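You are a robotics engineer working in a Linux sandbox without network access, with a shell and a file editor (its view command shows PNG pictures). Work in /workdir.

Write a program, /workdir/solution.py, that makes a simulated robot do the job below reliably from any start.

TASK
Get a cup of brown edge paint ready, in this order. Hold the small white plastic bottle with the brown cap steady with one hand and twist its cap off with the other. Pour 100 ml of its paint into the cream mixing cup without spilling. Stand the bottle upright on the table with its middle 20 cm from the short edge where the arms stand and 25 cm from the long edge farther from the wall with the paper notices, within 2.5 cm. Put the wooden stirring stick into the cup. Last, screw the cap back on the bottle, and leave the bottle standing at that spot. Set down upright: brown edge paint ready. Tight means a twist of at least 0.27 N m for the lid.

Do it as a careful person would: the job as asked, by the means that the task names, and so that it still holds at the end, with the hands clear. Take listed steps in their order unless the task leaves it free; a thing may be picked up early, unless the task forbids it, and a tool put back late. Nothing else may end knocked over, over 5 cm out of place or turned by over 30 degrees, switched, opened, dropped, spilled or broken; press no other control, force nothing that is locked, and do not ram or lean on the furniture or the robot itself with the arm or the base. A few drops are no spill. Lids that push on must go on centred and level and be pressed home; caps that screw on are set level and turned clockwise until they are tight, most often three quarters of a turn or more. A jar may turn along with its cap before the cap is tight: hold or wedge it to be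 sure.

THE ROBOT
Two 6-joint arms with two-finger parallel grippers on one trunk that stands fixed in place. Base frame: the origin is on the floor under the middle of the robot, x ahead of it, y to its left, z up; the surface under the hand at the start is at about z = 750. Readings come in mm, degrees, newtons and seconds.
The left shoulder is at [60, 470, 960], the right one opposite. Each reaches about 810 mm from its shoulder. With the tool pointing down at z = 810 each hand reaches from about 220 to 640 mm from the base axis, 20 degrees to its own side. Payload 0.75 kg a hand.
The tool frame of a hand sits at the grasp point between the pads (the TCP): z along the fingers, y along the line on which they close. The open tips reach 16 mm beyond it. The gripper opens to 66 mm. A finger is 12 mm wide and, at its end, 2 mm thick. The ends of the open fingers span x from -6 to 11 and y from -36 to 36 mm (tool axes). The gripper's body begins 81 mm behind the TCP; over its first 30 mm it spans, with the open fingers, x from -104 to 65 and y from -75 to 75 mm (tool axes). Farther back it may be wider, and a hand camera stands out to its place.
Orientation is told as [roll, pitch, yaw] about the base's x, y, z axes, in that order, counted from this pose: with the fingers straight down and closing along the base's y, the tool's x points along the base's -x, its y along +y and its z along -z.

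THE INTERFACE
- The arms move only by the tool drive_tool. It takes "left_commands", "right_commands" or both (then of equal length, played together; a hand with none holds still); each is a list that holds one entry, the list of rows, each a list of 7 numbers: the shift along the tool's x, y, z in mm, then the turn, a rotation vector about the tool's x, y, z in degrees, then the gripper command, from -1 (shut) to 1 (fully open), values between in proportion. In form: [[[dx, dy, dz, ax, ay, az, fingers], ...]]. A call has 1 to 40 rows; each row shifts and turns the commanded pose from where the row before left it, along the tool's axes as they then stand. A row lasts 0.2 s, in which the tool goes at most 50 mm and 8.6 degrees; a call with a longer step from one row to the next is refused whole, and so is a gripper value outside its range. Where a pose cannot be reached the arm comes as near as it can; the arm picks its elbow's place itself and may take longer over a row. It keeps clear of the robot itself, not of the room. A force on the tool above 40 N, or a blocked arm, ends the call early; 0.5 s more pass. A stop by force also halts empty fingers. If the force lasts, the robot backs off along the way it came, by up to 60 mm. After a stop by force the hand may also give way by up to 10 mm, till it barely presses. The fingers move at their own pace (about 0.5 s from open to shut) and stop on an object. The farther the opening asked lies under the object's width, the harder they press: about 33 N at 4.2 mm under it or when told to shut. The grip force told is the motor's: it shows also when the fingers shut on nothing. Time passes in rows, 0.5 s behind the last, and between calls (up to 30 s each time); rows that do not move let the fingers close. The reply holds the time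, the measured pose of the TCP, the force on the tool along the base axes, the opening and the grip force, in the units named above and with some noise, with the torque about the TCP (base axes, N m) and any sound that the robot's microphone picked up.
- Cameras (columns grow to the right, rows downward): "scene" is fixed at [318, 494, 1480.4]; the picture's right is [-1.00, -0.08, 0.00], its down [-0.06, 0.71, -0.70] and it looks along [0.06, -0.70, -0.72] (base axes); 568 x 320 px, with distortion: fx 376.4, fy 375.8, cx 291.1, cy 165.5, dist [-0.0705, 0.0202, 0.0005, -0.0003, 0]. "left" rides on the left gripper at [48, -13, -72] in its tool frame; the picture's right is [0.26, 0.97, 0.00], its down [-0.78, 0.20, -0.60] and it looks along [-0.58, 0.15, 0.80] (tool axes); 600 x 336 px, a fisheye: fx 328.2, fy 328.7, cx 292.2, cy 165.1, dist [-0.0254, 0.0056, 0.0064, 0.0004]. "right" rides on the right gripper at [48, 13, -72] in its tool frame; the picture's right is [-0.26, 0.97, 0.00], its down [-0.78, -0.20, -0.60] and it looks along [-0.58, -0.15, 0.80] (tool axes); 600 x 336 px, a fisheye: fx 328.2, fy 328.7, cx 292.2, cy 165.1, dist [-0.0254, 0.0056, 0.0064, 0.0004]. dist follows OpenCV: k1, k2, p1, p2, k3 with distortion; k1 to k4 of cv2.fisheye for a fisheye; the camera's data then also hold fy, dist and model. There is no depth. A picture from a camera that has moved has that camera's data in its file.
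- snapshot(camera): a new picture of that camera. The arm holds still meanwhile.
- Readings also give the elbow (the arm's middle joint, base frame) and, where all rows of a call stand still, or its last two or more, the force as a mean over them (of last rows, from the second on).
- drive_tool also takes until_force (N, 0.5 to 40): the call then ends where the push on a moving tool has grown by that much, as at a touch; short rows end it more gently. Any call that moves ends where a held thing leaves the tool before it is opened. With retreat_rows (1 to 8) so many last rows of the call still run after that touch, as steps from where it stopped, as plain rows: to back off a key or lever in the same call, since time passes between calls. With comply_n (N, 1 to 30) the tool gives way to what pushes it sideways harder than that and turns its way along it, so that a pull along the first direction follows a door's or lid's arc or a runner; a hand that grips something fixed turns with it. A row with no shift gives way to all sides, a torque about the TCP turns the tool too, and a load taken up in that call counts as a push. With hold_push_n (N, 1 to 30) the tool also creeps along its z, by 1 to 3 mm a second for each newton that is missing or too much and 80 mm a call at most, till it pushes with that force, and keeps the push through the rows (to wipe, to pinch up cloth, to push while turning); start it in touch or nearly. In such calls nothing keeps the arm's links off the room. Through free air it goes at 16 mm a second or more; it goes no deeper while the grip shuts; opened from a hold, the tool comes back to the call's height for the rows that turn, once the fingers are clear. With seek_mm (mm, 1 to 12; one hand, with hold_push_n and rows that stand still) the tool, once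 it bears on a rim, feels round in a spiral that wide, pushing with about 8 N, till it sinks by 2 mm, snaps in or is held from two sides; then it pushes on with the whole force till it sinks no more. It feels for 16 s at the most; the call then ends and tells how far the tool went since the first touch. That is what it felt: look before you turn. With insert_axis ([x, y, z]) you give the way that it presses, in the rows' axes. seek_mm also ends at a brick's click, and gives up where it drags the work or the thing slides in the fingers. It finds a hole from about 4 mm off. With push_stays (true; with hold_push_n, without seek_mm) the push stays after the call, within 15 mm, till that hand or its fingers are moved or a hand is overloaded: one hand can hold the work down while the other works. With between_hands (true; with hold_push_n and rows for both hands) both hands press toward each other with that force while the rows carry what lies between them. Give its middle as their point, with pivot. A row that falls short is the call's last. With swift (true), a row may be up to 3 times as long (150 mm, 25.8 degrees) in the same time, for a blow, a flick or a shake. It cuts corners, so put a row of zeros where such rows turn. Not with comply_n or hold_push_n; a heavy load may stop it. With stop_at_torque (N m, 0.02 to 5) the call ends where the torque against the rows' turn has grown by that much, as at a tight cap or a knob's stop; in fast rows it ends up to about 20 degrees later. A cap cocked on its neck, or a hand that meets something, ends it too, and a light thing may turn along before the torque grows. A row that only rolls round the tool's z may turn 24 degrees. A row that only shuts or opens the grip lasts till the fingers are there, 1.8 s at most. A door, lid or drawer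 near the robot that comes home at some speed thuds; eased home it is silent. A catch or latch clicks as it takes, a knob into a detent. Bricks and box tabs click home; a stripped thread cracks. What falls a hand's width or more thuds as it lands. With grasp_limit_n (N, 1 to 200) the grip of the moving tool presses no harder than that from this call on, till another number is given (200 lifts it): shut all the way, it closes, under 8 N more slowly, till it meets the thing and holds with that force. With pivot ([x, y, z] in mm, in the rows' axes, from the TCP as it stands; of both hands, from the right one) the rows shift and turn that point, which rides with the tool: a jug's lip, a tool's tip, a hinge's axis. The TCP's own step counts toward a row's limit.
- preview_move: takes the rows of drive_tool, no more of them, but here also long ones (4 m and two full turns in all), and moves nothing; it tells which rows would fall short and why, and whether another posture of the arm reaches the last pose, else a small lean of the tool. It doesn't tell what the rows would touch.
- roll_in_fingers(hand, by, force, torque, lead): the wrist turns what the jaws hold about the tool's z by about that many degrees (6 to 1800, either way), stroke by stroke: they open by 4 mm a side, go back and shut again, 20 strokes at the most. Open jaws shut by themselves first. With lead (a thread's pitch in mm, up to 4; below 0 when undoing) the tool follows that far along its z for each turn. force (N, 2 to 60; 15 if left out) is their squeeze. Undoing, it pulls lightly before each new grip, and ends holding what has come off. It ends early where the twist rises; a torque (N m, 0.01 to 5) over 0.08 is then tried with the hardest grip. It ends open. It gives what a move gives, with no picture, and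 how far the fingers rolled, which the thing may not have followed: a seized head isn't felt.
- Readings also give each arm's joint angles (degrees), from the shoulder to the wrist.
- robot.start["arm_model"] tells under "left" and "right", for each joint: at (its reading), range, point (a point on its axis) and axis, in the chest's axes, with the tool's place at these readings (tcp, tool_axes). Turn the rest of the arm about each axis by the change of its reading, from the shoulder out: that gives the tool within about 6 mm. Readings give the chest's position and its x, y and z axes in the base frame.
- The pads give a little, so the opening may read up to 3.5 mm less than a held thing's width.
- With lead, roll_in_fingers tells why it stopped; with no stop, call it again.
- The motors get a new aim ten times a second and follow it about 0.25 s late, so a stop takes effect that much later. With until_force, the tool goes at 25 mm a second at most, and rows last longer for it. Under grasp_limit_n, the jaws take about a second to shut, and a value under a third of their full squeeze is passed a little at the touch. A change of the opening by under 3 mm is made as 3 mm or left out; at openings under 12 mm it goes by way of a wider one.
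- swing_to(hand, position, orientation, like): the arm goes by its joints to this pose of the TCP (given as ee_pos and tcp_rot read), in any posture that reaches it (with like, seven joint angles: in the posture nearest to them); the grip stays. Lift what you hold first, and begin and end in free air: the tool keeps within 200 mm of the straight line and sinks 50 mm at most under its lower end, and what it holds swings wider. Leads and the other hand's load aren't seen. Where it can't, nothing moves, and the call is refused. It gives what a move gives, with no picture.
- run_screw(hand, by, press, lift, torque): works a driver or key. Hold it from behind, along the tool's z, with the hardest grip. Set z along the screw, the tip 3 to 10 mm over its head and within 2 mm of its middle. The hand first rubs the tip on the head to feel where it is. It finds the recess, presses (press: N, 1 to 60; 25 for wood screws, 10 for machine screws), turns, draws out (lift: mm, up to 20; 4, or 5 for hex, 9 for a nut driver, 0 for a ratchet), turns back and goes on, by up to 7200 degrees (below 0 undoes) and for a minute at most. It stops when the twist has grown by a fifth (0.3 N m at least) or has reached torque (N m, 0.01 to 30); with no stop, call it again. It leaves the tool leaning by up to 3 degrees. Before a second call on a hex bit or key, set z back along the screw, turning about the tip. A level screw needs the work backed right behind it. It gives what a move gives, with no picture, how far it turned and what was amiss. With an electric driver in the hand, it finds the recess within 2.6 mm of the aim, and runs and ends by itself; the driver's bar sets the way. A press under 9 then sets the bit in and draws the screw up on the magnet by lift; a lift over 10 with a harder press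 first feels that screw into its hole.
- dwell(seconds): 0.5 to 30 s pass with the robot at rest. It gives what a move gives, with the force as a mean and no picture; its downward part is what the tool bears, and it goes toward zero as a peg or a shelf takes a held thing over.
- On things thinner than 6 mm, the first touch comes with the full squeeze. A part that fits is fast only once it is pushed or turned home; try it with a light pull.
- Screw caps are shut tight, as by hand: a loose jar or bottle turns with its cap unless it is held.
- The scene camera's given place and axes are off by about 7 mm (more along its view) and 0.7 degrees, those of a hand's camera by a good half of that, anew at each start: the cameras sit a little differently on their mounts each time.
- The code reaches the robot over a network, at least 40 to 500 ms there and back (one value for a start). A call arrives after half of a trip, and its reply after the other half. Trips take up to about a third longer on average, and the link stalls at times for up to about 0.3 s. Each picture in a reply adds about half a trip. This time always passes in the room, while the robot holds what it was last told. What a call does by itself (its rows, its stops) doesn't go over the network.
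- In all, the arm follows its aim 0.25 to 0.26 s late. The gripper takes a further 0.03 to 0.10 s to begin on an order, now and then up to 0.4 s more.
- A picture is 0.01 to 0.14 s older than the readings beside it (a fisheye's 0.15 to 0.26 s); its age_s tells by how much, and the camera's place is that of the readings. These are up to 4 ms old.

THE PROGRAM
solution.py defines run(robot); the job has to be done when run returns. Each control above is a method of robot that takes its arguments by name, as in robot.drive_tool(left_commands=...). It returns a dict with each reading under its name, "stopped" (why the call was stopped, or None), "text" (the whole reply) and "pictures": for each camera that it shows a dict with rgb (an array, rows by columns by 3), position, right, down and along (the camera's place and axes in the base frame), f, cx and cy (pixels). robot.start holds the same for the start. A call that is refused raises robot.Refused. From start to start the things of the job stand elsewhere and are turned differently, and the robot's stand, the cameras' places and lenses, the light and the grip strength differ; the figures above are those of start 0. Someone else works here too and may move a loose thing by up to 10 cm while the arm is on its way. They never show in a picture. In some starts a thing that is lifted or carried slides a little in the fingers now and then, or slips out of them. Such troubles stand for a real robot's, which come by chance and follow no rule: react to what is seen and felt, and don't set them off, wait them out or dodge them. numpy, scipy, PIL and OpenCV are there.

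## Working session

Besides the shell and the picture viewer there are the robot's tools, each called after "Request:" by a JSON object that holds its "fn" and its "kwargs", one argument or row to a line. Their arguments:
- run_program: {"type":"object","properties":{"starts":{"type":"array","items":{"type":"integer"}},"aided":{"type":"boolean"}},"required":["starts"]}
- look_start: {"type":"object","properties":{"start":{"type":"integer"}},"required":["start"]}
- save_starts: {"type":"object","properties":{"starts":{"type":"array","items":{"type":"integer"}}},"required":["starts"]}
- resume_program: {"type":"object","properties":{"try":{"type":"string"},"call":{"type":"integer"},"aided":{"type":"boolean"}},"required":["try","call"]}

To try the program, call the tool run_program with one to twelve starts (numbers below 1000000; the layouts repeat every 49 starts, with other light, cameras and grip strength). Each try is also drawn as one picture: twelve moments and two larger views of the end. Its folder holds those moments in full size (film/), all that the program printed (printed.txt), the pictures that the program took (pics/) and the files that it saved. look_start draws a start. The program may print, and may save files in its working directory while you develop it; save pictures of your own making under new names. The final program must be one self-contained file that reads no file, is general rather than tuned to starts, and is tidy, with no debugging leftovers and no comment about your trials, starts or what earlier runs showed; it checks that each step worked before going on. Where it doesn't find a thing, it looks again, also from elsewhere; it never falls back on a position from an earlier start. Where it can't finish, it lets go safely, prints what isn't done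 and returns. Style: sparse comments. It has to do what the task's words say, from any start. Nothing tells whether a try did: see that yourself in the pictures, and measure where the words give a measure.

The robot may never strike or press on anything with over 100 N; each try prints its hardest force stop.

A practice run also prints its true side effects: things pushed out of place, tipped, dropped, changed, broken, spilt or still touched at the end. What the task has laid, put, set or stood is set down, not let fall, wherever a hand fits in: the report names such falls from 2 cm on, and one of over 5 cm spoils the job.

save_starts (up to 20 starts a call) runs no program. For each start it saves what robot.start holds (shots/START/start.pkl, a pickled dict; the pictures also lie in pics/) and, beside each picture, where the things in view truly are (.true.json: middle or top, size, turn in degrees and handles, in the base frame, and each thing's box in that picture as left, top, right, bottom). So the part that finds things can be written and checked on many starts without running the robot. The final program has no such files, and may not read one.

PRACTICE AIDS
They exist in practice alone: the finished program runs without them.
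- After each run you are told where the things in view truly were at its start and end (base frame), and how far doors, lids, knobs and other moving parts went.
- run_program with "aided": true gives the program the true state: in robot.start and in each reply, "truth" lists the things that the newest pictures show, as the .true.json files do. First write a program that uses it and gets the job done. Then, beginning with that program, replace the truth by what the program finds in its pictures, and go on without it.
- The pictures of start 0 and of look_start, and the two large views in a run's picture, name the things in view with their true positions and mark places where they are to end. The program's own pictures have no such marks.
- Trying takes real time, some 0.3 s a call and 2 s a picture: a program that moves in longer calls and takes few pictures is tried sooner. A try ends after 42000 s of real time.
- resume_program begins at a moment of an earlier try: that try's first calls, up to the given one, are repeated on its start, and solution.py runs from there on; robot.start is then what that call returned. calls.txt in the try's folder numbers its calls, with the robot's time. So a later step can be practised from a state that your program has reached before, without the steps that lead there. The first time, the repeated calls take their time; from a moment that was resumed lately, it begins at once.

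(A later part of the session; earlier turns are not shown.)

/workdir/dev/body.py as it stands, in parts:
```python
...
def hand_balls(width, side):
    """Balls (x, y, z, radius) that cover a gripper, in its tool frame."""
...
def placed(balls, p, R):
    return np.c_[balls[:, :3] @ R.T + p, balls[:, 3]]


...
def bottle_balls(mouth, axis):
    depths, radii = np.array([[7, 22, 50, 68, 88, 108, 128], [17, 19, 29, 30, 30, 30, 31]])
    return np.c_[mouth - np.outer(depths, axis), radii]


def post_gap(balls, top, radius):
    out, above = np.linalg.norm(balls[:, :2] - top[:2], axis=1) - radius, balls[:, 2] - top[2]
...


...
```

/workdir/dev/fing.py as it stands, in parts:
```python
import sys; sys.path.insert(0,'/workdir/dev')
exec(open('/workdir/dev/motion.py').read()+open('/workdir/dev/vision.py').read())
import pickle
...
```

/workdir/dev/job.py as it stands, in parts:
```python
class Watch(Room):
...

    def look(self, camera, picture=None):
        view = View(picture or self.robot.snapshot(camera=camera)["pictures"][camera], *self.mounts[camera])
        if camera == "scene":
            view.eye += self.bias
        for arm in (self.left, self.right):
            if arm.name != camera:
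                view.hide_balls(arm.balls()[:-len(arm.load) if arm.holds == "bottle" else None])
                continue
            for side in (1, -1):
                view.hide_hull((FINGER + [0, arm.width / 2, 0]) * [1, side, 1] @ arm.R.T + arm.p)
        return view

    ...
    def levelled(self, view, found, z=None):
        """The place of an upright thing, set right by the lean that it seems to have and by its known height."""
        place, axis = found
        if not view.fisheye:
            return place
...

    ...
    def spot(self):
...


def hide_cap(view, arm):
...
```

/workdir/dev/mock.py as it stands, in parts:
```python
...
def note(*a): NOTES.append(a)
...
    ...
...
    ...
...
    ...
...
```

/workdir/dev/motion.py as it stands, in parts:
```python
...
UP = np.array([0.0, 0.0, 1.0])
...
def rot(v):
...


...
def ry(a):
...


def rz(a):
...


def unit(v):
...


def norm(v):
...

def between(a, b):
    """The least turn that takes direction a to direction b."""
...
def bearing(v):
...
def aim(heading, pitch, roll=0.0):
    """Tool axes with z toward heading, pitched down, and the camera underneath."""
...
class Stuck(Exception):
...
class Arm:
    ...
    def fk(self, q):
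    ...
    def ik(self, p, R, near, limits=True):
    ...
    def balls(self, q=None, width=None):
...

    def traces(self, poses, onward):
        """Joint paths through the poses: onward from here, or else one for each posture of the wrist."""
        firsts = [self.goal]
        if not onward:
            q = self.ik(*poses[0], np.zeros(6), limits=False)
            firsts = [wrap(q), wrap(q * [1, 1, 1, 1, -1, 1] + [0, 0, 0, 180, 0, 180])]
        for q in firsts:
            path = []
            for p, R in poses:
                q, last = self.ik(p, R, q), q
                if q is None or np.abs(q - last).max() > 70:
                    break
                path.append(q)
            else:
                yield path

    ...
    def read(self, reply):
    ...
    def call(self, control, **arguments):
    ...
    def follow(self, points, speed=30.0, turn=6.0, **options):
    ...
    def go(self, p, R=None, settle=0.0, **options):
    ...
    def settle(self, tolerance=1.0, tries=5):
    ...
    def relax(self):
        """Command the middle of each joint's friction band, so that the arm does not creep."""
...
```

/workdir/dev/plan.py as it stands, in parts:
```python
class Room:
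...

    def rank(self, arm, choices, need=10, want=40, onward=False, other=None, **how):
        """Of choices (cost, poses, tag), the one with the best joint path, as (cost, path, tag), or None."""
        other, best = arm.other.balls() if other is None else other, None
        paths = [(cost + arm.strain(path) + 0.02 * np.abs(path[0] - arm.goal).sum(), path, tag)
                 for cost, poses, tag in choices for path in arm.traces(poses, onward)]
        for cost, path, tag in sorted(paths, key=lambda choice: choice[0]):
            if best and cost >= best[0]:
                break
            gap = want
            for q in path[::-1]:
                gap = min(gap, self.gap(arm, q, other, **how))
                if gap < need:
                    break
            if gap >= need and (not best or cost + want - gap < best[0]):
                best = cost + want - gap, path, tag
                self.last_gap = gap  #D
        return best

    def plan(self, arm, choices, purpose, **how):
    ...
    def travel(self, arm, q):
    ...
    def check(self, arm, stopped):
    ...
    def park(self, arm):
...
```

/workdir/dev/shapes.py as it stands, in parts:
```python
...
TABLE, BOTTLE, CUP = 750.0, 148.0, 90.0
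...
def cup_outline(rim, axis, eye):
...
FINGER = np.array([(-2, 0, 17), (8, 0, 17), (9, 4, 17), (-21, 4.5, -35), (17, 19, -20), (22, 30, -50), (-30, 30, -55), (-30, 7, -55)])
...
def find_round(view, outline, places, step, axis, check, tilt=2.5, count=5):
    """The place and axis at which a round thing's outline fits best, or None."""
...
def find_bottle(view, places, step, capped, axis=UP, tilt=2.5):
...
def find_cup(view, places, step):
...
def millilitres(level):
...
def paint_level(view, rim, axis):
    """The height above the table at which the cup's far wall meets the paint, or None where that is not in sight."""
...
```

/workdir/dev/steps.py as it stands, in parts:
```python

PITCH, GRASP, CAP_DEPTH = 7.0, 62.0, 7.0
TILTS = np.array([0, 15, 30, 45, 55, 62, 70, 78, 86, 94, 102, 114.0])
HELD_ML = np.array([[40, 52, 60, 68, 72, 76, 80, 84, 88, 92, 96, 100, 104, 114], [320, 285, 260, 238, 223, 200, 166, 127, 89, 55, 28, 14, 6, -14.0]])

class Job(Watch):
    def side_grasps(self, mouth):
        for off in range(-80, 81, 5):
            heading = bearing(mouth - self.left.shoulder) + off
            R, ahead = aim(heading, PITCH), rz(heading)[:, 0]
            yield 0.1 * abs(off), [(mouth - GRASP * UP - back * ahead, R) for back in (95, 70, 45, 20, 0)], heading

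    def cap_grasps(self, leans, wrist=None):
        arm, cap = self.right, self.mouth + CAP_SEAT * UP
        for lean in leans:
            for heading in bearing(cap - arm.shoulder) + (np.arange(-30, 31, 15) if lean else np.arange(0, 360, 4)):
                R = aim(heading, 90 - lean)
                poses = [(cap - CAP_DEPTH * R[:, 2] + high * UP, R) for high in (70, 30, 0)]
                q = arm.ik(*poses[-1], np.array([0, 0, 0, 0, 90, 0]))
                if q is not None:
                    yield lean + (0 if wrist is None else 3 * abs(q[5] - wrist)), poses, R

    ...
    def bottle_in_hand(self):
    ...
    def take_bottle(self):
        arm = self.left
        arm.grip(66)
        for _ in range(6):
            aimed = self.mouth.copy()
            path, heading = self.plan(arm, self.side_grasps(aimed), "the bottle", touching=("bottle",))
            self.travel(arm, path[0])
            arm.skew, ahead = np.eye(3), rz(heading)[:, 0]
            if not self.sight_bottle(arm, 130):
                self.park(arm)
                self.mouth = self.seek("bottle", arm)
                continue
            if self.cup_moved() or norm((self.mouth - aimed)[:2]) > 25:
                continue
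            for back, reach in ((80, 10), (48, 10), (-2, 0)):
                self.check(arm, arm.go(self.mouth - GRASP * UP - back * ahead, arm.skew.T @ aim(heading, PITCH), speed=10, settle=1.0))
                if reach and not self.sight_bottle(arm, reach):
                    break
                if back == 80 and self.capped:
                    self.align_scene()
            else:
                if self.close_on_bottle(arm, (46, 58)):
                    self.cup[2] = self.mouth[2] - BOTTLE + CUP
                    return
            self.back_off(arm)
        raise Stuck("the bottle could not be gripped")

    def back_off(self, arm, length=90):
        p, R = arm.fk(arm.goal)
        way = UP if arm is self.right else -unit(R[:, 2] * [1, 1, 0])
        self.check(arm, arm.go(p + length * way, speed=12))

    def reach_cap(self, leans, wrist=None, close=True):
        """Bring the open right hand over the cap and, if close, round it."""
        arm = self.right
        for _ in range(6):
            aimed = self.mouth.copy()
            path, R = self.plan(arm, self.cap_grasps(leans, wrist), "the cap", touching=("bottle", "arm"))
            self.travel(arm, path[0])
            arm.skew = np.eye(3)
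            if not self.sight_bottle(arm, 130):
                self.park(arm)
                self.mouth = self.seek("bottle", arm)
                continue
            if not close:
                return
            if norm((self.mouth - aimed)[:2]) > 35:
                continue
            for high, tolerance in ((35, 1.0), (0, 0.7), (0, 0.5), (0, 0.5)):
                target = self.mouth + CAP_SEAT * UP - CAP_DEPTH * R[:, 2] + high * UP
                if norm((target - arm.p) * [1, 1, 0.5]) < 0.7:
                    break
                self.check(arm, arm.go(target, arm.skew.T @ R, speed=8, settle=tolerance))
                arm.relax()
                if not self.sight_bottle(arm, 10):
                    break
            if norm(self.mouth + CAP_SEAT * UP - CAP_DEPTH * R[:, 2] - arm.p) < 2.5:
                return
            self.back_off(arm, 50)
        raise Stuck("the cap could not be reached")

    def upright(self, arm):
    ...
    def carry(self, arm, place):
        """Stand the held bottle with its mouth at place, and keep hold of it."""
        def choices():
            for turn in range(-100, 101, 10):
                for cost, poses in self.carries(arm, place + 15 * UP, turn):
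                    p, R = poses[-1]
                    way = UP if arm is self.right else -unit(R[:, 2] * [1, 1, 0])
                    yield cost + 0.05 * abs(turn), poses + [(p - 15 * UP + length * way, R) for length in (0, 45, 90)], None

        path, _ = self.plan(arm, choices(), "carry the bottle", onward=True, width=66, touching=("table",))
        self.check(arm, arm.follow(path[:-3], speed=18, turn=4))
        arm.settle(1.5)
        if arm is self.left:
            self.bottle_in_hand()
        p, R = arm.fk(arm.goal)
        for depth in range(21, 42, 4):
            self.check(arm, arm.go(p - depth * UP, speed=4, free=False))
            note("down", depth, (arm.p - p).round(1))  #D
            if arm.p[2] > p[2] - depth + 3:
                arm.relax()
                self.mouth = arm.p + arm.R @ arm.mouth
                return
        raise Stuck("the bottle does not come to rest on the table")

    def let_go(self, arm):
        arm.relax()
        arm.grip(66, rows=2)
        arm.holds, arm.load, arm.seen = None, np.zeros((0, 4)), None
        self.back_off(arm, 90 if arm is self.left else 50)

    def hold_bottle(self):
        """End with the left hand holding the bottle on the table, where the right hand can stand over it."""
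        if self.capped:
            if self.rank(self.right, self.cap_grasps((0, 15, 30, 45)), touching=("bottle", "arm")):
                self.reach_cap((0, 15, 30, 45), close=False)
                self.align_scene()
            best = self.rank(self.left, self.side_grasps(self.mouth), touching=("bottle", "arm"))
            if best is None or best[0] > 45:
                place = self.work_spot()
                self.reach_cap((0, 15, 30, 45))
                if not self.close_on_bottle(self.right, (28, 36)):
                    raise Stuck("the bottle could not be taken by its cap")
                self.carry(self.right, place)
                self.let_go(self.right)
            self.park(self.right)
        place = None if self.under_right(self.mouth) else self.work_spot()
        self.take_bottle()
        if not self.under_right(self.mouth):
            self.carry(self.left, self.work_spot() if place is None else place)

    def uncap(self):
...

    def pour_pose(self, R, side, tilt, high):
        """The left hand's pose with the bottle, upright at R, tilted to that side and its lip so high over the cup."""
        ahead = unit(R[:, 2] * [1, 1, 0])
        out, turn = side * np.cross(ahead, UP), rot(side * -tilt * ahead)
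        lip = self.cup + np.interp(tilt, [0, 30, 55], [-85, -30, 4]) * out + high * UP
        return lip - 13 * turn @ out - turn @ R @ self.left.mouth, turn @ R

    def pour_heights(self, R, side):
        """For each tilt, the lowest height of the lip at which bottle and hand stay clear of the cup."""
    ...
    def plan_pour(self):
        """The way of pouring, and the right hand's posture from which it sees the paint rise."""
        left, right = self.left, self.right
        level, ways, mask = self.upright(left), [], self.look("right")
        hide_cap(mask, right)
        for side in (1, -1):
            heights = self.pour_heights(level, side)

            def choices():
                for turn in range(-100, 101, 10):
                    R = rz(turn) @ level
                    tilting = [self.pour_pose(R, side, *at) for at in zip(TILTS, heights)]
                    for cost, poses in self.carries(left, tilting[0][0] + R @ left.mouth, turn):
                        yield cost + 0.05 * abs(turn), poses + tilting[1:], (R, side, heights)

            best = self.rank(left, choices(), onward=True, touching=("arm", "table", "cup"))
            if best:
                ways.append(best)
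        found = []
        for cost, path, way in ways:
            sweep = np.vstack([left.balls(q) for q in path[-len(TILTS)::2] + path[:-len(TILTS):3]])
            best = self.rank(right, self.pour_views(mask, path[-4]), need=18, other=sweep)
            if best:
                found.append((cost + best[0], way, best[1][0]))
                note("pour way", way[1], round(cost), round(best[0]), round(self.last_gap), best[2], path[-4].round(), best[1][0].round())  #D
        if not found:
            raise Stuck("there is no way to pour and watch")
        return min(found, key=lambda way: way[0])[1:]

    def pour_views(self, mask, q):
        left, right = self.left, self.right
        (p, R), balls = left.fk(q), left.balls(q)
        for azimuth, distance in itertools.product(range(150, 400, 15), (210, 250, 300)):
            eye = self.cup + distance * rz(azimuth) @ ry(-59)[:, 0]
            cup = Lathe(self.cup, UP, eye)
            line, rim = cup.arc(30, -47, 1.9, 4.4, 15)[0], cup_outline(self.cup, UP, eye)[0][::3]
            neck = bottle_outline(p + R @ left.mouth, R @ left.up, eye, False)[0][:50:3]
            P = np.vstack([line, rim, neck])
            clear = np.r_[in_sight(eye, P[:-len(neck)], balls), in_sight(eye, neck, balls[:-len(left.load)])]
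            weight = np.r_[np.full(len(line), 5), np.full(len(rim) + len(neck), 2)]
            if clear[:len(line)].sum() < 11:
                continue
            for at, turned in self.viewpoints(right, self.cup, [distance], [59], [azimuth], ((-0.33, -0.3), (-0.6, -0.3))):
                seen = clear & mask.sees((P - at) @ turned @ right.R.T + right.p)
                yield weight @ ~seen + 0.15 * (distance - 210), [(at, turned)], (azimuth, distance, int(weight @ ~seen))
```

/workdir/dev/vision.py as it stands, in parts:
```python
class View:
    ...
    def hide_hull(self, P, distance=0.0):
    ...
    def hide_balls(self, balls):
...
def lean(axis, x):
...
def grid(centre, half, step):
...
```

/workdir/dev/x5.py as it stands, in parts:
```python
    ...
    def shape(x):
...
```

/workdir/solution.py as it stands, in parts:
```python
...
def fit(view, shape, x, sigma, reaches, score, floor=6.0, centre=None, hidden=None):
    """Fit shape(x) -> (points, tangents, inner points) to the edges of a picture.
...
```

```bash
Arm.follow=ffollow; Arm.settle=lambda *a,**k:None
def frelax(s): s.goal=s.q.copy()
Arm.relax=frelax
def fgrip(s,o,**k):
    s.width=o if o else (31.9 if s.name=='right' else 51 if s.p[2]>800 else 13)
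Arm.grip=fgrip
class M(Job):
    def look(s,camera,picture=None):
        pic=dict(s.robot.start['pictures'][camera])
        if camera!='scene' and picture is None:
            a=getattr(s,camera); pic['position']=a.p+a.R@a.camera[0]; pic['right'],pic['down'],pic['along']=a.camera[1]@a.R.T
            keep=s.mounts[camera]; s.mounts[camera]=(); v=Job.look(s,camera,pic); s.mounts[camera]=keep; return v
        return Job.look(s,camera,pic)
    def sight_bottle(s,arm,reach): return True
    def align_scene(s): pass
    def cup_moved(s): return False
    def bottle_in_hand(s): return None
    def seek(s,name,arm): t=s.robot.T['stirring stick']; return np.r_[t['centre'][:2],t['yaw']]
def setup(n):
    r=Fake(n); j=M(r); T=r.T
    j.mouth=np.r_[T['brown paint bottle']['centre'][:2],898.]; j.cup=np.r_[T['mixing cup']['centre'][:2],840.]
    t=T.get('steel table',dict(top=[880,-170,750],yaw=-90)); h=t['yaw']+90; c=np.array(t['top'])+rz(h)@[-630,380,0]
    j.corners=(h,c),(h,c,np.zeros(2))
    for d in(330,210): j.peer(j.left,c+rz(h)@[40,-40,0],[d],[62],h+np.array([95,110]))
    return j
if __name__=='__main__':
  for n in eval(sys.argv[1]):
    NOTES.clear(); t0=time.time(); err=''
    try:
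        j=setup(n); j.hold_bottle(); j.uncap(); way,q=j.plan_pour(); j.travel(j.right,q)
    except Stuck as e: err=str(e)
    print(n,err,round(time.time()-t0),'|',' '.join(f'{a[1].split()[-1] if a[1][0]!="c" else "CARRY"}:{a[2]}/{a[4]}' if a[0]=='plan' else f'P{a[1]}:{a[2]},{a[3]}/{a[4]}{a[5]}' for a in NOTES if a[0] in('plan','pour way') and a[1]!='look'),flush=True)
E
python dev/mock.py "range(0,49,2)" > /tmp/a.txt 2>&1 & python dev/mock.py "range(1,49,2)" > /tmp/b.txt 2>&1; wait; cat /tmp/a.txt /tmp/b.txt | sort -n
```

```text
0  1 | cap:1/40 bottle:16/28 cap:4/40 P1:6,102/27(315, 210, 81) P-1:6,83/34(270, 210, 72)
1  1 | cap:14/40 bottle:4/40 CARRY:6/40 cap:5/40 P-1:6,135/40(270, 300, 109)
2  1 | cap:5/40 bottle:11/35 cap:8/40 P1:6,170/22(315, 250, 119) P-1:6,107/40(300, 300, 86)
3  1 | cap:1/40 bottle:8/36 cap:4/40 P1:6,82/40(300, 250, 73) P-1:6,98/40(300, 250, 89)
4  2 | cap:0/40 cap:0/40 CARRY:6/40 bottle:26/20 cap:4/40 P1:6,121/40(285, 300, 106) P-1:6,105/40(285, 250, 98)
5  1 | cap:12/40 bottle:22/22 CARRY:18/28 cap:5/40 P1:6,83/36(315, 210, 71) P-1:6,97/36(270, 210, 83)
6  1 | cap:8/40 cap:6/40 CARRY:6/40 bottle:14/40 cap:4/40 P1:8,99/40(300, 250, 85) P-1:8,81/40(285, 210, 75)
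7  1 | cap:1/40 bottle:8/40 cap:4/40 P1:7,113/24(315, 210, 87) P-1:6,92/40(270, 210, 87)
8  1 | cap:3/40 bottle:5/40 cap:6/40 P-1:6,125/35(255, 250, 108)
9 there is no way to pour and watch 0 | cap:1/40 bottle:5/40 cap:4/40
10  1 | cap:1/40 bottle:5/40 cap:4/40 P-1:6,109/29(270, 210, 90)
11  1 | cap:2/40 bottle:20/40 cap:4/40 P1:13,103/35(315, 210, 89) P-1:13,115/32(300, 210, 99)
12  2 | cap:1/40 cap:0/40 CARRY:23/23 bottle:23/24 cap:5/40 P1:6,98/40(270, 210, 94) P-1:6,83/33(240, 210, 69)
13  1 | cap:1/40 bottle:5/40 cap:4/40 P1:6,79/37(300, 210, 68) P-1:6,83/36(270, 210, 72)
14  1 | cap:1/40 bottle:14/38 cap:4/40 P1:6,111/40(315, 250, 96) P-1:6,78/32(285, 210, 64)
15 there is no free place for the bottle 2 | cap:1/40
16  1 | cap:17/40 bottle:22/36 CARRY:19/36 cap:5/40 P1:7,142/40(300, 210, 125) P-1:7,91/40(285, 210, 77)
17  1 | cap:1/40 bottle:5/40 cap:4/40 P1:10,78/31(330, 210, 62) P-1:11,94/36(300, 210, 82)
18  1 | cap:2/40 bottle:18/40 cap:4/40 P-1:19,84/40(285, 210, 77)
19 there is no free place for the bottle 1 | cap:18/40
20  1 | cap:34/40 cap:30/40 CARRY:6/40 bottle:5/40 cap:6/40 P-1:6,117/40(255, 250, 104)
21  1 | cap:2/40 cap:0/40 CARRY:6/40 bottle:14/40 cap:4/40 P-1:12,104/40(300, 210, 95)
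22  1 | cap:1/40 bottle:4/40 cap:4/40 P-1:49,112/26(285, 210, 90)
23  1 | cap:2/40 bottle:44/17 cap:4/40 P1:16,141/24(315, 250, 104) P-1:16,128/40(300, 300, 107)
24  1 | cap:1/40 cap:0/40 CARRY:6/40 bottle:12/40 cap:4/40 P1:7,152/26(300, 250, 116) P-1:7,97/36(285, 210, 85)
25  1 | cap:1/40 bottle:25/31 cap:4/40 P1:10,115/40(300, 300, 100) P-1:10,103/40(300, 250, 96)
26  1 | cap:1/40 cap:0/40 CARRY:6/40 bottle:14/40 cap:4/40 P1:9,90/38(300, 210, 73) P-1:8,86/36(285, 210, 74)
27  1 | cap:26/40 bottle:4/40 CARRY:6/40 cap:6/40 P-1:10,113/40(270, 300, 92)
28  1 | cap:17/40 cap:15/40 CARRY:6/40 bottle:36/22 cap:4/40 P1:10,119/29(330, 210, 94) P-1:10,93/39(315, 210, 85)
29  1 | cap:1/40 bottle:4/40 cap:5/40 P-1:10,131/40(270, 300, 108)
30  1 | cap:1/40 bottle:4/40 cap:4/40 P-1:6,121/40(255, 250, 108)
31  1 | cap:17/40 bottle:5/40 CARRY:6/40 cap:5/40 P-1:6,106/20(270, 210, 77)
32  1 | cap:1/40 bottle:5/40 cap:4/40 P1:6,90/37(300, 210, 79) P-1:6,97/36(270, 210, 85)
33  1 | cap:1/40 cap:0/40 CARRY:6/40 bottle:15/40 cap:4/40 P1:9,114/23(285, 250, 77) P-1:9,90/36(285, 210, 79)
34  1 | cap:1/40 bottle:4/40 cap:4/40 P1:6,94/29(300, 210, 76) P-1:6,107/31(270, 210, 92)
35  1 | cap:1/40 bottle:15/40 cap:4/40 P1:10,146/35(300, 250, 115) P-1:10,111/30(270, 210, 95)
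36  1 | cap:1/40 bottle:10/34 cap:4/40 P1:6,104/35(300, 250, 80) P-1:6,98/32(300, 210, 83)
37  1 | cap:1/40 bottle:14/39 cap:4/40 P1:17,97/40(300, 210, 88) P-1:17,109/37(300, 210, 96)
38  1 | cap:21/40 bottle:5/40 CARRY:9/40 cap:6/40 P-1:6,110/40(255, 300, 89)
39  1 | cap:1/40 cap:0/40 CARRY:6/40 bottle:13/40 cap:4/40 P1:8,111/21(300, 210, 80) P-1:8,87/33(270, 210, 74)
40  1 | cap:32/40 bottle:5/40 CARRY:6/40 cap:5/40 P-1:6,130/37(255, 250, 113)
41  1 | cap:3/40 bottle:6/40 cap:6/40 P1:6,142/27(150, 300, 104) P-1:6,81/40(285, 210, 74)
42  1 | cap:1/40 bottle:4/40 cap:5/40 P1:6,162/31(300, 210, 131) P-1:6,118/40(270, 250, 105)
43  1 | cap:1/40 bottle:5/40 cap:4/40 P1:6,136/20(300, 210, 94) P-1:6,107/33(285, 210, 93)
44  1 | cap:2/40 bottle:15/40 cap:4/40 P1:19,140/40(315, 210, 122) P-1:18,123/32(285, 210, 107)
45  1 | cap:17/40 bottle:5/40 CARRY:6/40 cap:5/40 P-1:6,140/40(255, 300, 118)
46 there is no way to pour and watch 1 | cap:48/40 bottle:5/40 CARRY:7/40 cap:5/40
47  1 | cap:1/40 bottle:16/40 cap:4/40 P1:11,116/38(300, 250, 99) P-1:11,100/36(300, 210, 88)
48  1 | cap:1/40 bottle:4/40 cap:4/40 P-1:12,132/38(255, 300, 109)
```

```bash
cd /workdir; python - <<'E'
s=open('dev/motion.py').read()
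s=s.replace('''    def traces(self, poses, onward):
        """Joint paths through the poses: onward from here, or else one for each posture of the wrist."""
        firsts = [self.goal]
        if not onward:
''','''    def traces(self, poses, start):
        """Joint paths through the poses: onward from start, or else one for each posture of the wrist."""
        firsts = [start]
        if start is None:
''')
open('dev/motion.py','w').write(s)
s=open('dev/plan.py').read()
s=s.replace("onward=False","start=None").replace("arm.traces(poses, onward)","arm.traces(poses, start)")
open('dev/plan.py','w').write(s)
s=open('dev/job.py').read()
s=s.replace('''    def look(self, camera, picture=None):''','''    def look(self, camera, picture=None, alone=False):''').replace('''            if arm.name != camera:
                view.hide_balls(arm.balls()[:-len(arm.load) if arm.holds == "bottle" else None])
                continue
            for side in (1, -1):
                view.hide_hull((FINGER + [0, arm.width / 2, 0]) * [1, side, 1] @ arm.R.T + arm.p)
''','''            if arm.name == camera:
                for side in (1, -1):
                    view.hide_hull((FINGER + [0, arm.width / 2, 0]) * [1, side, 1] @ arm.R.T + arm.p)
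            elif not alone:
                view.hide_balls(arm.balls()[:-len(arm.load) if arm.holds == "bottle" else None])
''')
open('dev/job.py','w').write(s)
s=open('dev/steps.py').read()
s=s.replace("onward=True, width=66","start=arm.goal, width=66")
a=s.index("    def side_grasps"); b=s.index("    def cap_grasps")
s=s[:a]+'''    def side_grasps(self, mouth):
        for off, pitch in itertools.product(range(-80, 81, 4), (7, 12)):
            R = aim(bearing(mouth - self.left.shoulder) + off, pitch)
            yield 0.1 * abs(off) + pitch, [(mouth - GRASP * UP + withdrawn(R, back), R) for back in (85, 48, 20, 0)], R

'''+s[b:]
s=s.replace("PITCH, GRASP, CAP_DEPTH = 7.0, 62.0, 7.0","GRASP, CAP_DEPTH = 62.0, 7.0")
s=s.replace('''class Job(Watch):''','''def withdrawn(R, length):
    """The way back from a grip on the bottle: straight up from the cap, level and then rising from its side."""
    if R[2, 2] < -0.5:
        return length * UP
    return max(0, 0.5 * length - 15) * UP - length * unit(R[:, 2] * [1, 1, 0])


class Job(Watch):''')
s=s.replace('path, heading = self.plan(arm, self.side_grasps','path, R = self.plan(arm, self.side_grasps').replace("arm.skew, ahead = np.eye(3), rz(heading)[:, 0]","arm.skew = np.eye(3)")
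s=s.replace("self.mouth - GRASP * UP - back * ahead, arm.skew.T @ aim(heading, PITCH)","self.mouth - GRASP * UP + withdrawn(R, back), arm.skew.T @ R")
s=s.replace('''    def back_off(self, arm, length=90):
        p, R = arm.fk(arm.goal)
        way = UP if arm is self.right else -unit(R[:, 2] * [1, 1, 0])
        self.check(arm, arm.go(p + length * way, speed=12))
''','''    def back_off(self, arm, length=85):
        p, R = arm.fk(arm.goal)
        path = next(arm.traces([(p + withdrawn(R, back), R) for back in np.linspace(0, length, 7)], arm.goal), None)
        self.check(arm, arm.follow(path, speed=12) if path else "out of reach")
''')
s=s.replace('''                    way = UP if arm is self.right else -unit(R[:, 2] * [1, 1, 0])
                    yield cost + 0.05 * abs(turn), poses + [(p - 15 * UP + length * way, R) for length in (0, 45, 90)], None
''','''                    yield cost + 0.05 * abs(turn), poses + [(p - 15 * UP + withdrawn(R, back), R) for back in (0, 45, 85)], None
''').replace("self.back_off(arm, 90 if arm","self.back_off(arm, 85 if arm").replace("best[0] > 45","best[0] > 52")
a=s.index("        level, ways, mask"); b=s.index("        if not found:\n            raise Stuck(\"there is no way to pour")
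s=s[:a]+'''        level, found, mask = self.upright(left), [], self.look("right", alone=True)
        hide_cap(mask, right)
        for side in (1, -1):
            heights, ways = self.pour_heights(level, side), []
            for turn in range(-100, 101, 10):
                R = rz(turn) @ level
                poses = [self.pour_pose(R, side, *at) for at in zip(TILTS, heights)]
                carries = [(*carry, None) for carry in self.carries(left, poses[0][0] + R @ left.mouth, turn)]
                carry = self.rank(left, carries, start=left.goal, touching=("arm", "table"))
                pour = carry and self.rank(left, [(0.05 * abs(turn), poses, None)], start=carry[1][-1], touching=("arm", "table", "cup"))
                if pour:
                    ways.append((carry[0] + pour[0], carry[1], pour[1], R))
            for cost, carry, pour, R in sorted(ways, key=lambda way: way[0])[:5:2]:
                sweep = np.vstack([left.balls(q) for q in carry[::3] + pour[::2]])
                watch = self.rank(right, self.pour_views(mask, pour[-4]), need=18, other=sweep)
                if watch:
                    found.append((cost + watch[0], carry, (R, side, heights), watch[1][0]))
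                    note("pour way", side, round(cost), round(watch[0]), round(self.last_gap), watch[2], pour[-4].round(), watch[1][0].round())  #D
                    break
'''+s[b:]
s=s.replace('''        for azimuth, distance in itertools.product(range(150, 400, 15), (210, 250, 300)):
            eye = self.cup + distance * rz(azimuth) @ ry(-59)[:, 0]''','''        for azimuth, (distance, rise) in itertools.product(range(165, 360, 15), ((210, 59), (250, 59), (300, 58), (340, 52), (400, 50))):
            eye = self.cup + distance * rz(azimuth) @ ry(-rise)[:, 0]''').replace("[distance], [59], [azimuth]","[distance], [rise], [azimuth]")
open('dev/steps.py','w').write(s)
s=open('dev/mock.py').read()
s=s.replace("def look(s,camera,picture=None):","def look(s,camera,picture=None,alone=False):").replace("v=Job.look(s,camera,pic)","v=Job.look(s,camera,pic,alone)").replace("way,q=j.plan_pour()","carry,way,q=j.plan_pour()")
open('dev/mock.py','w').write(s)
E
python dev/mock.py "range(0,49,2)" > /tmp/a.txt 2>&1 & python dev/mock.py "range(1,49,2)" > /tmp/b.txt 2>&1; wait; cat /tmp/a.txt /tmp/b.txt | sort -n
```

```text
0  1 | cap:1/40 bottle:12/40 cap:4/40 P1:49,47/24(330, 210, 16) P-1:24,14/40(285, 210, 8)
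1  2 | cap:14/40 bottle:11/40 CARRY:6/40 cap:5/40 P-1:24,24/37(270, 250, 6)
2  2 | cap:5/40 bottle:13/40 cap:8/40 P1:33,44/40(300, 400, 8) P-1:26,25/40(270, 300, 6)
3  1 | cap:1/40 bottle:11/40 cap:4/40 P1:48,32/40(315, 210, 24) P-1:24,14/39(270, 210, 8)
4  2 | cap:0/40 bottle:35/23 cap:4/40 P1:45,27/40(285, 340, 6) P-1:23,17/40(270, 250, 6)
5  2 | cap:12/40 bottle:27/25 CARRY:17/30 cap:5/40 P1:45,73/33(180, 400, 34) P-1:24,14/40(270, 210, 8)
6  1 | cap:8/40 cap:6/40 CARRY:6/40 bottle:22/40 cap:4/40 P1:50,47/40(300, 340, 14) P-1:28,14/40(285, 210, 8)
7  1 | cap:1/40 bottle:14/40 cap:4/40 P1:49,25/40(315, 250, 10) P-1:25,21/40(255, 250, 8)
8  1 | cap:3/40 bottle:12/40 cap:6/40 P1:41,38/39(285, 340, 10) P-1:25,19/40(270, 250, 6)
9 there is no way to pour and watch 1 | cap:1/40 bottle:11/40 cap:4/40
10  1 | cap:1/40 bottle:12/40 cap:4/40 P1:49,73/40(285, 400, 33) P-1:25,20/38(255, 250, 6)
11  1 | cap:2/40 bottle:23/40 cap:4/40 P1:52,22/34(330, 210, 8) P-1:34,18/40(270, 250, 6)
12  2 | cap:1/40 cap:0/40 CARRY:6/40 bottle:54/21 cap:4/40 P1:37,32/40(300, 340, 6) P-1:27,26/37(300, 250, 8)
13  1 | cap:1/40 bottle:11/40 cap:4/40 P1:48,35/40(315, 210, 18) P-1:24,14/40(285, 210, 8)
14  1 | cap:1/40 bottle:19/40 cap:4/40 P1:36,33/40(300, 340, 6) P-1:26,19/36(300, 210, 8)
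15  2 | cap:1/40 bottle:35/22 cap:4/40 P1:39,28/40(285, 340, 8) P-1:24,17/36(285, 210, 8)
16  1 | cap:17/40 bottle:28/36 CARRY:18/37 cap:5/40 P1:51,52/40(285, 400, 16) P-1:25,18/40(270, 250, 6)
17  1 | cap:1/40 bottle:11/40 cap:4/40 P1:50,17/40(330, 210, 10) P-1:31,16/40(285, 210, 10)
18  1 | cap:2/40 bottle:25/40 cap:4/40 P1:65,52/40(285, 340, 25) P-1:44,21/40(285, 250, 8)
19  2 | cap:18/40 cap:15/40 CARRY:6/40 bottle:37/40 cap:5/40 P1:35,45/40(300, 400, 10) P-1:30,39/40(240, 400, 6)
20  1 | cap:34/40 cap:30/40 CARRY:6/40 bottle:12/40 cap:6/40 P1:49,62/40(285, 400, 18) P-1:25,19/40(270, 250, 6)
21  1 | cap:2/40 bottle:35/40 cap:4/40 P1:66,40/40(300, 250, 22) P-1:47,19/40(270, 250, 6)
22  1 | cap:1/40 bottle:11/40 cap:4/40 P-1:76,18/40(270, 250, 6)
23  2 | cap:2/40 bottle:31/40 cap:4/40 P1:41,44/40(300, 400, 8) P-1:33,30/36(285, 300, 6)
24  1 | cap:1/40 cap:0/40 CARRY:6/40 bottle:19/40 cap:4/40 P1:46,39/40(285, 340, 12) P-1:27,15/40(285, 210, 8)
25  2 | cap:1/40 bottle:23/39 cap:4/40 P1:36,33/40(315, 340, 6) P-1:31,18/40(270, 250, 6)
26  1 | cap:1/40 bottle:35/40 cap:4/40 P1:61,94/40(300, 340, 34) P-1:38,17/39(285, 210, 8)
27  1 | cap:26/40 bottle:11/40 CARRY:6/40 cap:6/40 P-1:28,27/40(240, 340, 6)
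28  2 | cap:17/40 cap:15/40 CARRY:6/40 bottle:46/31 cap:4/40 P1:41,32/40(300, 340, 6) P-1:27,31/40(285, 340, 6)
29  1 | cap:1/40 bottle:11/40 cap:5/40 P-1:32,27/40(255, 340, 6)
30  1 | cap:1/40 bottle:11/40 cap:4/40 P1:49,44/40(285, 340, 10) P-1:25,20/40(270, 250, 6)
31  1 | cap:17/40 bottle:12/40 CARRY:6/40 cap:5/40 P1:47,44/40(285, 340, 12) P-1:25,21/38(270, 250, 6)
32  1 | cap:1/40 bottle:11/40 cap:4/40 P1:48,54/40(300, 340, 25) P-1:24,16/40(270, 210, 10)
33  2 | cap:1/40 cap:0/40 CARRY:6/40 bottle:21/39 cap:4/40 P1:48,29/40(300, 300, 8) P-1:27,16/37(270, 210, 8)
34  1 | cap:1/40 bottle:11/40 cap:4/40 P1:48,24/40(315, 210, 16) P-1:24,13/40(270, 210, 8)
35  1 | cap:1/40 bottle:22/40 cap:4/40 P1:52,37/40(285, 340, 10) P-1:29,15/40(285, 210, 8)
36  1 | cap:1/40 bottle:12/40 cap:4/40 P1:49,74/40(300, 400, 35) P-1:24,17/37(285, 210, 8)
37  1 | cap:1/40 bottle:19/39 cap:4/40 P1:57,36/40(300, 210, 26) P-1:38,15/40(270, 210, 8)
38  1 | cap:21/40 bottle:11/40 CARRY:9/40 cap:6/40 P-1:25,27/40(255, 340, 6)
39  1 | cap:1/40 cap:0/40 CARRY:6/40 bottle:20/40 cap:4/40 P1:52,74/40(285, 400, 38) P-1:27,20/37(255, 250, 6)
40  2 | cap:32/40 bottle:12/40 CARRY:6/40 cap:5/40 P-1:25,27/40(255, 340, 6)
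41  1 | cap:3/40 bottle:12/40 cap:6/40 P1:48,73/31(165, 400, 28) P-1:24,15/40(285, 210, 8)
42  1 | cap:1/40 bottle:11/40 cap:5/40 P1:49,49/40(285, 340, 23) P-1:25,18/40(270, 250, 6)
43  1 | cap:1/40 bottle:12/40 cap:4/40 P1:48,37/40(285, 300, 16) P-1:25,17/40(285, 210, 10)
44  1 | cap:2/40 bottle:20/40 cap:4/40 P1:60,30/40(315, 210, 16) P-1:43,18/40(255, 250, 6)
45  2 | cap:17/40 bottle:11/40 CARRY:6/40 cap:5/40 P-1:25,26/40(255, 300, 6)
46  1 | cap:48/40 bottle:11/40 CARRY:6/40 cap:5/40 P-1:25,32/40(240, 340, 6)
47  1 | cap:1/40 bottle:23/40 cap:4/40 P1:53,33/40(300, 300, 10) P-1:30,15/40(285, 210, 8)
48  1 | cap:1/40 bottle:11/40 cap:4/40 P-1:32,27/40(255, 340, 6)
```

```bash
cd /workdir; cat > dev/m2.py <<'E'
__name__='x'; exec(open('/workdir/dev/mock.py').read())
j=setup(int(sys.argv[1])); j.hold_bottle(); j.uncap(); L=j.left; level=j.upright(L); print(L.goal)
for side in(-1,1):
  H=j.pour_heights(level,side); print(H)
  for turn in range(-30,71,10):
    R=rz(turn)@level; poses=[j.pour_pose(R,side,*at) for at in zip(TILTS,H)]
    q=L.goal; out=[]
    for p,Rr in list(j.carries(L,poses[0][0]+R@L.mouth,turn))[0][1]+poses:
        q=L.ik(p,Rr,q,limits=False); out.append(q)
    out=np.array(out); print(side,turn,out[[-12,-8,-5,-1],2:].round().astype(int).tolist(),np.abs(np.diff(out,axis=0)).max().round())
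E
python dev/m2.py 9
```

```text
[-60.15  48.04 100.37   0.   -51.41   0.  ]
[160.   160.   160.   137.   104.78  89.02  82.44  71.87  47.29  40.    36.    34.  ]
-1 -30 [[56, 81, -51, -67], [11, 92, -52, -33], [11, 87, -51, -6], [11, 81, -53, 35]] 26.0
-1 -20 [[61, 69, -40, -59], [11, 91, -40, -33], [11, 85, -40, -4], [11, 77, -42, 38]] 19.0
-1 -10 [[62, 54, -29, -47], [11, 90, -28, -33], [11, 81, -28, -1], [11, 71, -31, 44]] 20.0
-1 0 [[59, 29, -19, -26], [39, 48, -21, 10], [33, 44, -22, 36], [29, 41, -26, 75]] 13.0
-1 10 [[51, -19, -14, 18], [48, 7, -19, 48], [46, 6, -23, 72], [44, 7, -28, 107]] 11.0
-1 20 [[35, -75, -18, 73], [51, -29, -23, 81], [50, -25, -27, 100], [50, -19, -32, 131]] 21.0
-1 30 [[11, -104, -31, 102], [50, -53, -31, 102], [50, -47, -35, 119], [50, -40, -38, 149]] 26.0
-1 40 [[11, -101, -42, 98], [43, -71, -40, 117], [46, -64, -43, 133], [46, -57, -46, 163]] 33.0
-1 50 [[11, -99, -53, 96], [27, -85, -51, 132], [34, -78, -53, 147], [35, -71, -54, 176]] 32.0
-1 60 [[11, -98, -63, 94], [11, -92, -63, 142], [11, -88, -64, 162], [11, -83, -64, 194]] 25.0
-1 70 [[11, -97, -73, 92], [11, -93, -75, 142], [11, -90, -76, 162], [11, -85, -75, 195]] 25.0
[160.   160.   160.   137.   104.78  89.02  82.44  71.87  47.29  40.    36.    34.  ]
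1 -30 [[11, 98, -61, -94], [11, 92, -61, -142], [11, 88, -61, -162], [11, 82, -61, -193]] 19.0
1 -20 [[11, 99, -51, -96], [32, 82, -49, -129], [37, 75, -51, -144], [38, 68, -53, -174]] 21.0
1 -10 [[11, 101, -40, -99], [45, 68, -38, -115], [47, 61, -41, -131], [47, 54, -44, -160]] 23.0
1 0 [[11, 105, -28, -104], [50, 49, -29, -99], [51, 43, -33, -116], [51, 36, -37, -146]] 20.0
1 10 [[40, 66, -16, -63], [51, 23, -22, -76], [50, 19, -26, -95], [49, 15, -31, -127]] 14.0
1 20 [[53, 8, -14, -7], [47, -15, -19, -41], [44, -13, -22, -66], [42, -13, -27, -102]] 11.0
1 30 [[60, -35, -21, 32], [36, -56, -22, -3], [29, -53, -23, -28], [24, -49, -25, -66]] 14.0
1 40 [[63, -57, -31, 50], [11, -90, -31, 33], [11, -82, -31, 2], [11, -73, -33, -43]] 16.0
1 50 [[61, -72, -42, 60], [11, -91, -43, 33], [11, -85, -42, 4], [11, -78, -44, -37]] 23.0
1 60 [[54, -83, -53, 68], [11, -92, -54, 33], [11, -88, -53, 6], [11, -82, -55, -34]] 22.0
1 70 [[42, -91, -66, 77], [11, -93, -65, 32], [11, -89, -64, 6], [11, -84, -65, -32]] 30.0
```

```bash
cd /workdir; python - <<'E'
s=open('dev/steps.py').read()
s=s.replace("GRASP, CAP_DEPTH = 62.0, 7.0","GRASP, CAP_DEPTH = 72.0, 7.0").replace("(7, 12))","(9, 14))")
a=s.index("    def pour_pose"); b=s.index("    def pour_views")
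s=s[:a]+'''    def pour_pose(self, R, tilt, high):
        """The left hand's pose with the bottle, upright at R, tilted to the hand's left and its lip so high over the cup."""
        ahead = unit(R[:, 2] * [1, 1, 0])
        out, turn = np.cross(UP, ahead), rot(-tilt * ahead)
        lip = self.cup + np.interp(tilt, [0, 30, 45, 55, 70], [-85, -55, -32, -12, 2]) * out - 3 * ahead + high * UP
        return lip - 13 * turn @ out - turn @ R @ self.left.mouth, turn @ R

    def pour_heights(self, R):
        """For each tilt, the lowest height of the lip at which bottle and hand stay clear of the cup."""
        balls, heights = np.vstack([hand_balls(self.left.width, 1), self.left.load]), []
        for tilt in TILTS:
            high, margin = np.interp(tilt, [0, 60, 90], [90, 40, 16]), np.interp(tilt, [45, 62], [14, 4])
            while post_gap(placed(balls, *self.pour_pose(R, tilt, high)), self.cup, 35) < margin:
                high += 2
            heights.append(high)
        return np.maximum.accumulate(heights[::-1])[::-1]

    def plan_pour(self):
        """The way to the cup, the pose and heights for pouring, and a posture from which the right hand sees the paint rise."""
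        left, right = self.left, self.right
        level, ways, mask = self.upright(left), [], self.look("right", alone=True)
        hide_cap(mask, right)
        heights = self.pour_heights(level)
        for turn in range(-100, 101, 5):
            R = rz(turn) @ level
            poses = [self.pour_pose(R, *at) for at in zip(TILTS, heights)]
            carries = [(*carry, None) for carry in self.carries(left, poses[0][0] + R @ left.mouth, turn)]
            carry = self.rank(left, carries, start=left.goal, touching=("arm", "table"))
            pour = carry and self.rank(left, [(0.05 * abs(turn), poses, None)], start=carry[1][-1], touching=("arm", "table", "cup"))
            if pour:
                ways.append((carry[0] + pour[0], carry[1], pour[1], R))
        for cost, carry, pour, R in sorted(ways, key=lambda way: way[0])[::3]:
            sweep = np.vstack([left.balls(q) for q in carry[::3] + pour[::2]])
            watch = self.rank(right, self.pour_views(mask, pour[-4]), need=18, other=sweep)
            if watch:
                note("pour way", heights.round(), round(cost), round(watch[0]), round(self.last_gap), watch[2], pour[-4].round(), watch[1][0].round())  #D
                return carry, R, heights, watch[1][0]
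        raise Stuck("there is no way to pour and watch")

'''+s[b:]
s+='''
    def watch(self, rim):
        """From the right hand: the cup, the bottle's mouth if it shows, and the millilitres in the cup if they do."""
        left, view = self.left, self.look("right")
        hide_cap(view, self.right)
        mouth, axis = rim[0] + left.p + left.R @ left.mouth - self.cup, between(UP, rim[1]) @ left.R @ left.up
        found = find_bottle(view, grid(mouth, [18, 18, 9], 3), 3, False, axis)
        if found and find_round.share > 0.6:
            # The height is better known from the arm than from the apparent size.
            ray = found[0] - view.eye
            mouth, axis = found[0] + 0.6 * ray * (mouth[2] - found[0][2]) / ray[2], found[1]
        else:
            found = None
        view.hide_balls(bottle_balls(mouth, axis) + [0, 0, 0, 1])
        x, met, seen = fit(view, lambda x: cup_outline(x[:3], lean(rim[1], x[3:]), view.eye), [*rim[0], 0, 0], [3, 3, 1, 0.3, 0.3], (4, 2, 2))
        level = paint_level(view, x[:3], lean(rim[1], x[3:])) if met.sum() > 0.4 * seen.sum() else None
        note("watch", view.rgb.shape[0] * 0, (x[:3] - rim[0]).round(1), round(met.sum() / seen.sum(), 2), round(find_round.share, 2), np.array(paint_level.last))  #D
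        return found and between(rim[1], UP) @ (mouth - x[:3]), level and millilitres(level)

    def sight_cup(self):
        view = self.look("right")
        hide_cap(view, self.right)
        view.hide_balls(self.left.balls())
        return view, find_cup(view, grid(self.cup, [40, 40, 8], 4), 4)

    def bring_to_cup(self):
        """Place the right hand to watch the cup, and carry the bottle next to it."""
        self.cup_moved()
        for _ in range(4):
            carry, R, heights, q = self.plan_pour()
            self.travel(self.right, q)
            self.right.relax()
            view, rim = self.sight_cup()
            note("rim", rim and (rim[0], np.degrees(rim[1][:2]), self.levelled(view, rim, TABLE + CUP), self.cup, round(find_round.share, 2)))  #D
            if rim is None:
                self.cup[:2] = self.seek("cup", self.right)[:2]
            elif norm((self.levelled(view, rim, TABLE + CUP) - self.cup)[:2]) > 28:
                self.cup[:2] = self.levelled(view, rim, TABLE + CUP)[:2]
            else:
                self.check(self.left, self.left.follow(carry, speed=16, turn=4))
                self.bottle_in_hand()
                return R, heights, rim
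        raise Stuck("the cup does not stay in sight")

    def tilt_to(self, R, heights, tilt, **how):
        arm = self.left
        now = math.degrees(math.acos(min(1, (arm.fk(arm.goal)[1] @ arm.up)[2])))
        poses = [self.pour_pose(R, t, np.interp(t, TILTS, heights)) for t in np.linspace(now, tilt, int(abs(tilt - now) / 5) + 2)[1:]]
        path = next(arm.traces(poses, arm.goal), None)
        self.check(arm, arm.follow(path, **how) if path else "out of reach")

    def pour(self, wanted=100.0):
        arm = self.left
        R, heights, rim = self.bring_to_cup()
        for tilt in (30, 45, 52):
            self.tilt_to(R, heights, tilt, speed=12, turn=4)
            arm.settle(2.0)
            offset, poured = self.watch(rim)
            if offset is not None:
                note("cup from lip", arm.p + arm.R @ arm.mouth - offset - self.cup)  #D
                self.cup = arm.p + arm.R @ arm.mouth - offset
        if poured is None:
            raise Stuck("the inside of the cup is not in sight")
        for _ in range(4):
            history, blind = [(arm.reply["clock"], poured)], 0
            while True:
                earlier = history[max(0, len(history) - 3)]
                flow = (poured - earlier[1]) / max(history[-1][0] - earlier[0], 1)
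                note("pour", arm.reply["clock"], round(tilt, 1), round(poured, 1), round(flow, 1))  #D
                if poured + 0.7 * flow + 1.5 >= wanted or blind > 1 or (tilt >= TILTS[-1] and flow < 0.2):
                    break
                # The paint is thick: what it has yet to give at this tilt is some seconds' flow.
                more = np.clip(0.45 * (wanted - poured - 2.5 * flow), 2, 11)
                tilt = min(tilt + 3, np.interp(more - np.interp(tilt, *HELD_ML), -HELD_ML[1], HELD_ML[0]))
                self.tilt_to(R, heights, tilt, speed=12, turn=4)
                offset, seen = self.watch(rim)
                if offset is not None:
                    self.cup[:2] += 0.4 * np.clip(arm.p + arm.R @ arm.mouth - offset - self.cup, -6, 6)[:2]
                blind = blind + 1 if seen is None else 0
                poured = max(poured - 2, seen or 0)
                history.append((arm.reply["clock"], poured))
            self.tilt_to(R, heights, max(tilt - 22, 50), speed=25, turn=8)
            arm.call("dwell", seconds=3)
            seen = [ml for ml in (self.watch(rim)[1] for _ in range(3)) if ml is not None]
            poured = np.median(seen) if seen else poured
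            note("poured", seen)  #D
            if poured > wanted - 4 or tilt >= TILTS[-1]:
                break
            tilt -= 3
            self.tilt_to(R, heights, tilt, speed=12, turn=4)
        self.tilt_to(R, heights, 0, speed=14, turn=4)
        if abs(poured - wanted) > 10:
            self.faults.append(f"the cup holds about {poured:.0f} ml")

    def stand_bottle(self):
        self.park(self.right)
        self.cup_moved()
        self.carry(self.left, self.spot() + (self.cup[2] - TABLE - CUP) * UP)
        self.let_go(self.left)
        if not self.sight_bottle(self.left, 30):
            raise Stuck("the bottle does not stand at its spot")
        note("spot", self.spot(), self.mouth)  #D
'''
open('dev/steps.py','w').write(s)
s=open('dev/mock.py').read()
s=s.replace("carry,way,q=j.plan_pour(); j.travel(j.right,q)","carry,R,H,q=j.plan_pour(); j.travel(j.right,q); j.left.follow(carry); [j.tilt_to(R,H,t) for t in(50,100,0)]; j.stand_bottle()").replace("f'P{a[1]}:","f'P{a[1] if n==0 else \"\"}:")
open('dev/mock.py','w').write(s)
E
python dev/mock.py "range(0,49,2)" > /tmp/a.txt 2>&1 & python dev/mock.py "range(1,49,2)" > /tmp/b.txt 2>&1; wait; cat /tmp/a.txt /tmp/b.txt | sort -n | sed 's/cap:[0-9]\/40//g'
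```

```text
                                                                                                                                                                                                                                                ^^^^^^^^^^^^
                                                                                                                                                                                                                                                ^^^^^^^^^^^^
                                          ~~~~~~~~^^^^^^^^^^^^^^^^^^^^^^^^^^^^^^^^^^^^^^^^^^^^^^^^^^^^^^^^^^^^^^^^^^^^^^^^^^^^^^^^^^^^^^^^^^^^^^^^^^^^^^^^^^^^^^^^^^^^^^^^^^^^^^^^^^^^^^^^^^^^^^^^^^^^^^^^^^^^^^^^^^^^^^^^^^^^^^^^^^^^^^^^^^^^^^^^^^^^^^^^^^^
                                          ~~~~~~~~^^^^^^^^^^^^^^^^^^^^^^^^^^^^^^^^^^^^^^^^^^^^^^^^^^^^^^^^^^^^^^^^^^^^^^^^^^^^^^^^^^^^^^^^^^^^^^^^^^^^^^^^^^^^^^^^^^^^^^^^^^^^^^^^^^^^^^^^^^^^^^^^^^^^^^^^^^^^^^^^^^^^^^^^^^^^^^^^^^^^^^^^^^^^^^^^^^^^^^^^^^^
    print(n,err,round(time.time()-t0),'|',' '.join(f'{a[1].split()[-1] if a[1][0]!="c" else "CARRY"}:{a[2]}/{a[4]}' if a[0]=='plan' else f'P{a[1] if n==0 else ""}:{a[2]},{a[3]}/{a[4]}{a[5]}' for a in NOTES if a[0] in('plan','pour way') and a[1]!='look'),flush=True)
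    print(n,err,round(time.time()-t0),'|',' '.join(f'{a[1].split()[-1] if a[1][0]!="c" else "CARRY"}:{a[2]}/{a[4]}' if a[0]=='plan' else f'P{a[1] if n==0 else ""}:{a[2]},{a[3]}/{a[4]}{a[5]}' for a in NOTES if a[0] in('plan','pour way') and a[1]!='look'),flush=True)
    print(n,err,round(time.time()-t0),'|',' '.join(f'{a[1].split()[-1] if a[1][0]!="c" else "CARRY"}:{a[2]}/{a[4]}' if a[0]=='plan' else f'P{a[1] if n==0 else ""}:{a[2]},{a[3]}/{a[4]}{a[5]}' for a in NOTES if a[0] in('plan','pour way') and a[1]!='look'),flush=True)
    print(n,err,round(time.time()-t0),'|',' '.join(f'{a[1].split()[-1] if a[1][0]!="c" else "CARRY"}:{a[2]}/{a[4]}' if a[0]=='plan' else f'P{a[1] if n==0 else ""}:{a[2]},{a[3]}/{a[4]}{a[5]}' for a in NOTES if a[0] in('plan','pour way') and a[1]!='look'),flush=True)
  File "/workdir/dev/mock.py", line 46, in <genexpr>
  File "/workdir/dev/mock.py", line 46, in <genexpr>
  File "/workdir/dev/mock.py", line 46, in <module>
  File "/workdir/dev/mock.py", line 46, in <module>
Traceback (most recent call last):
Traceback (most recent call last):
ValueError: The truth value of an array with more than one element is ambiguous. Use a.any() or a.all()
ValueError: The truth value of an array with more than one element is ambiguous. Use a.any() or a.all()
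```

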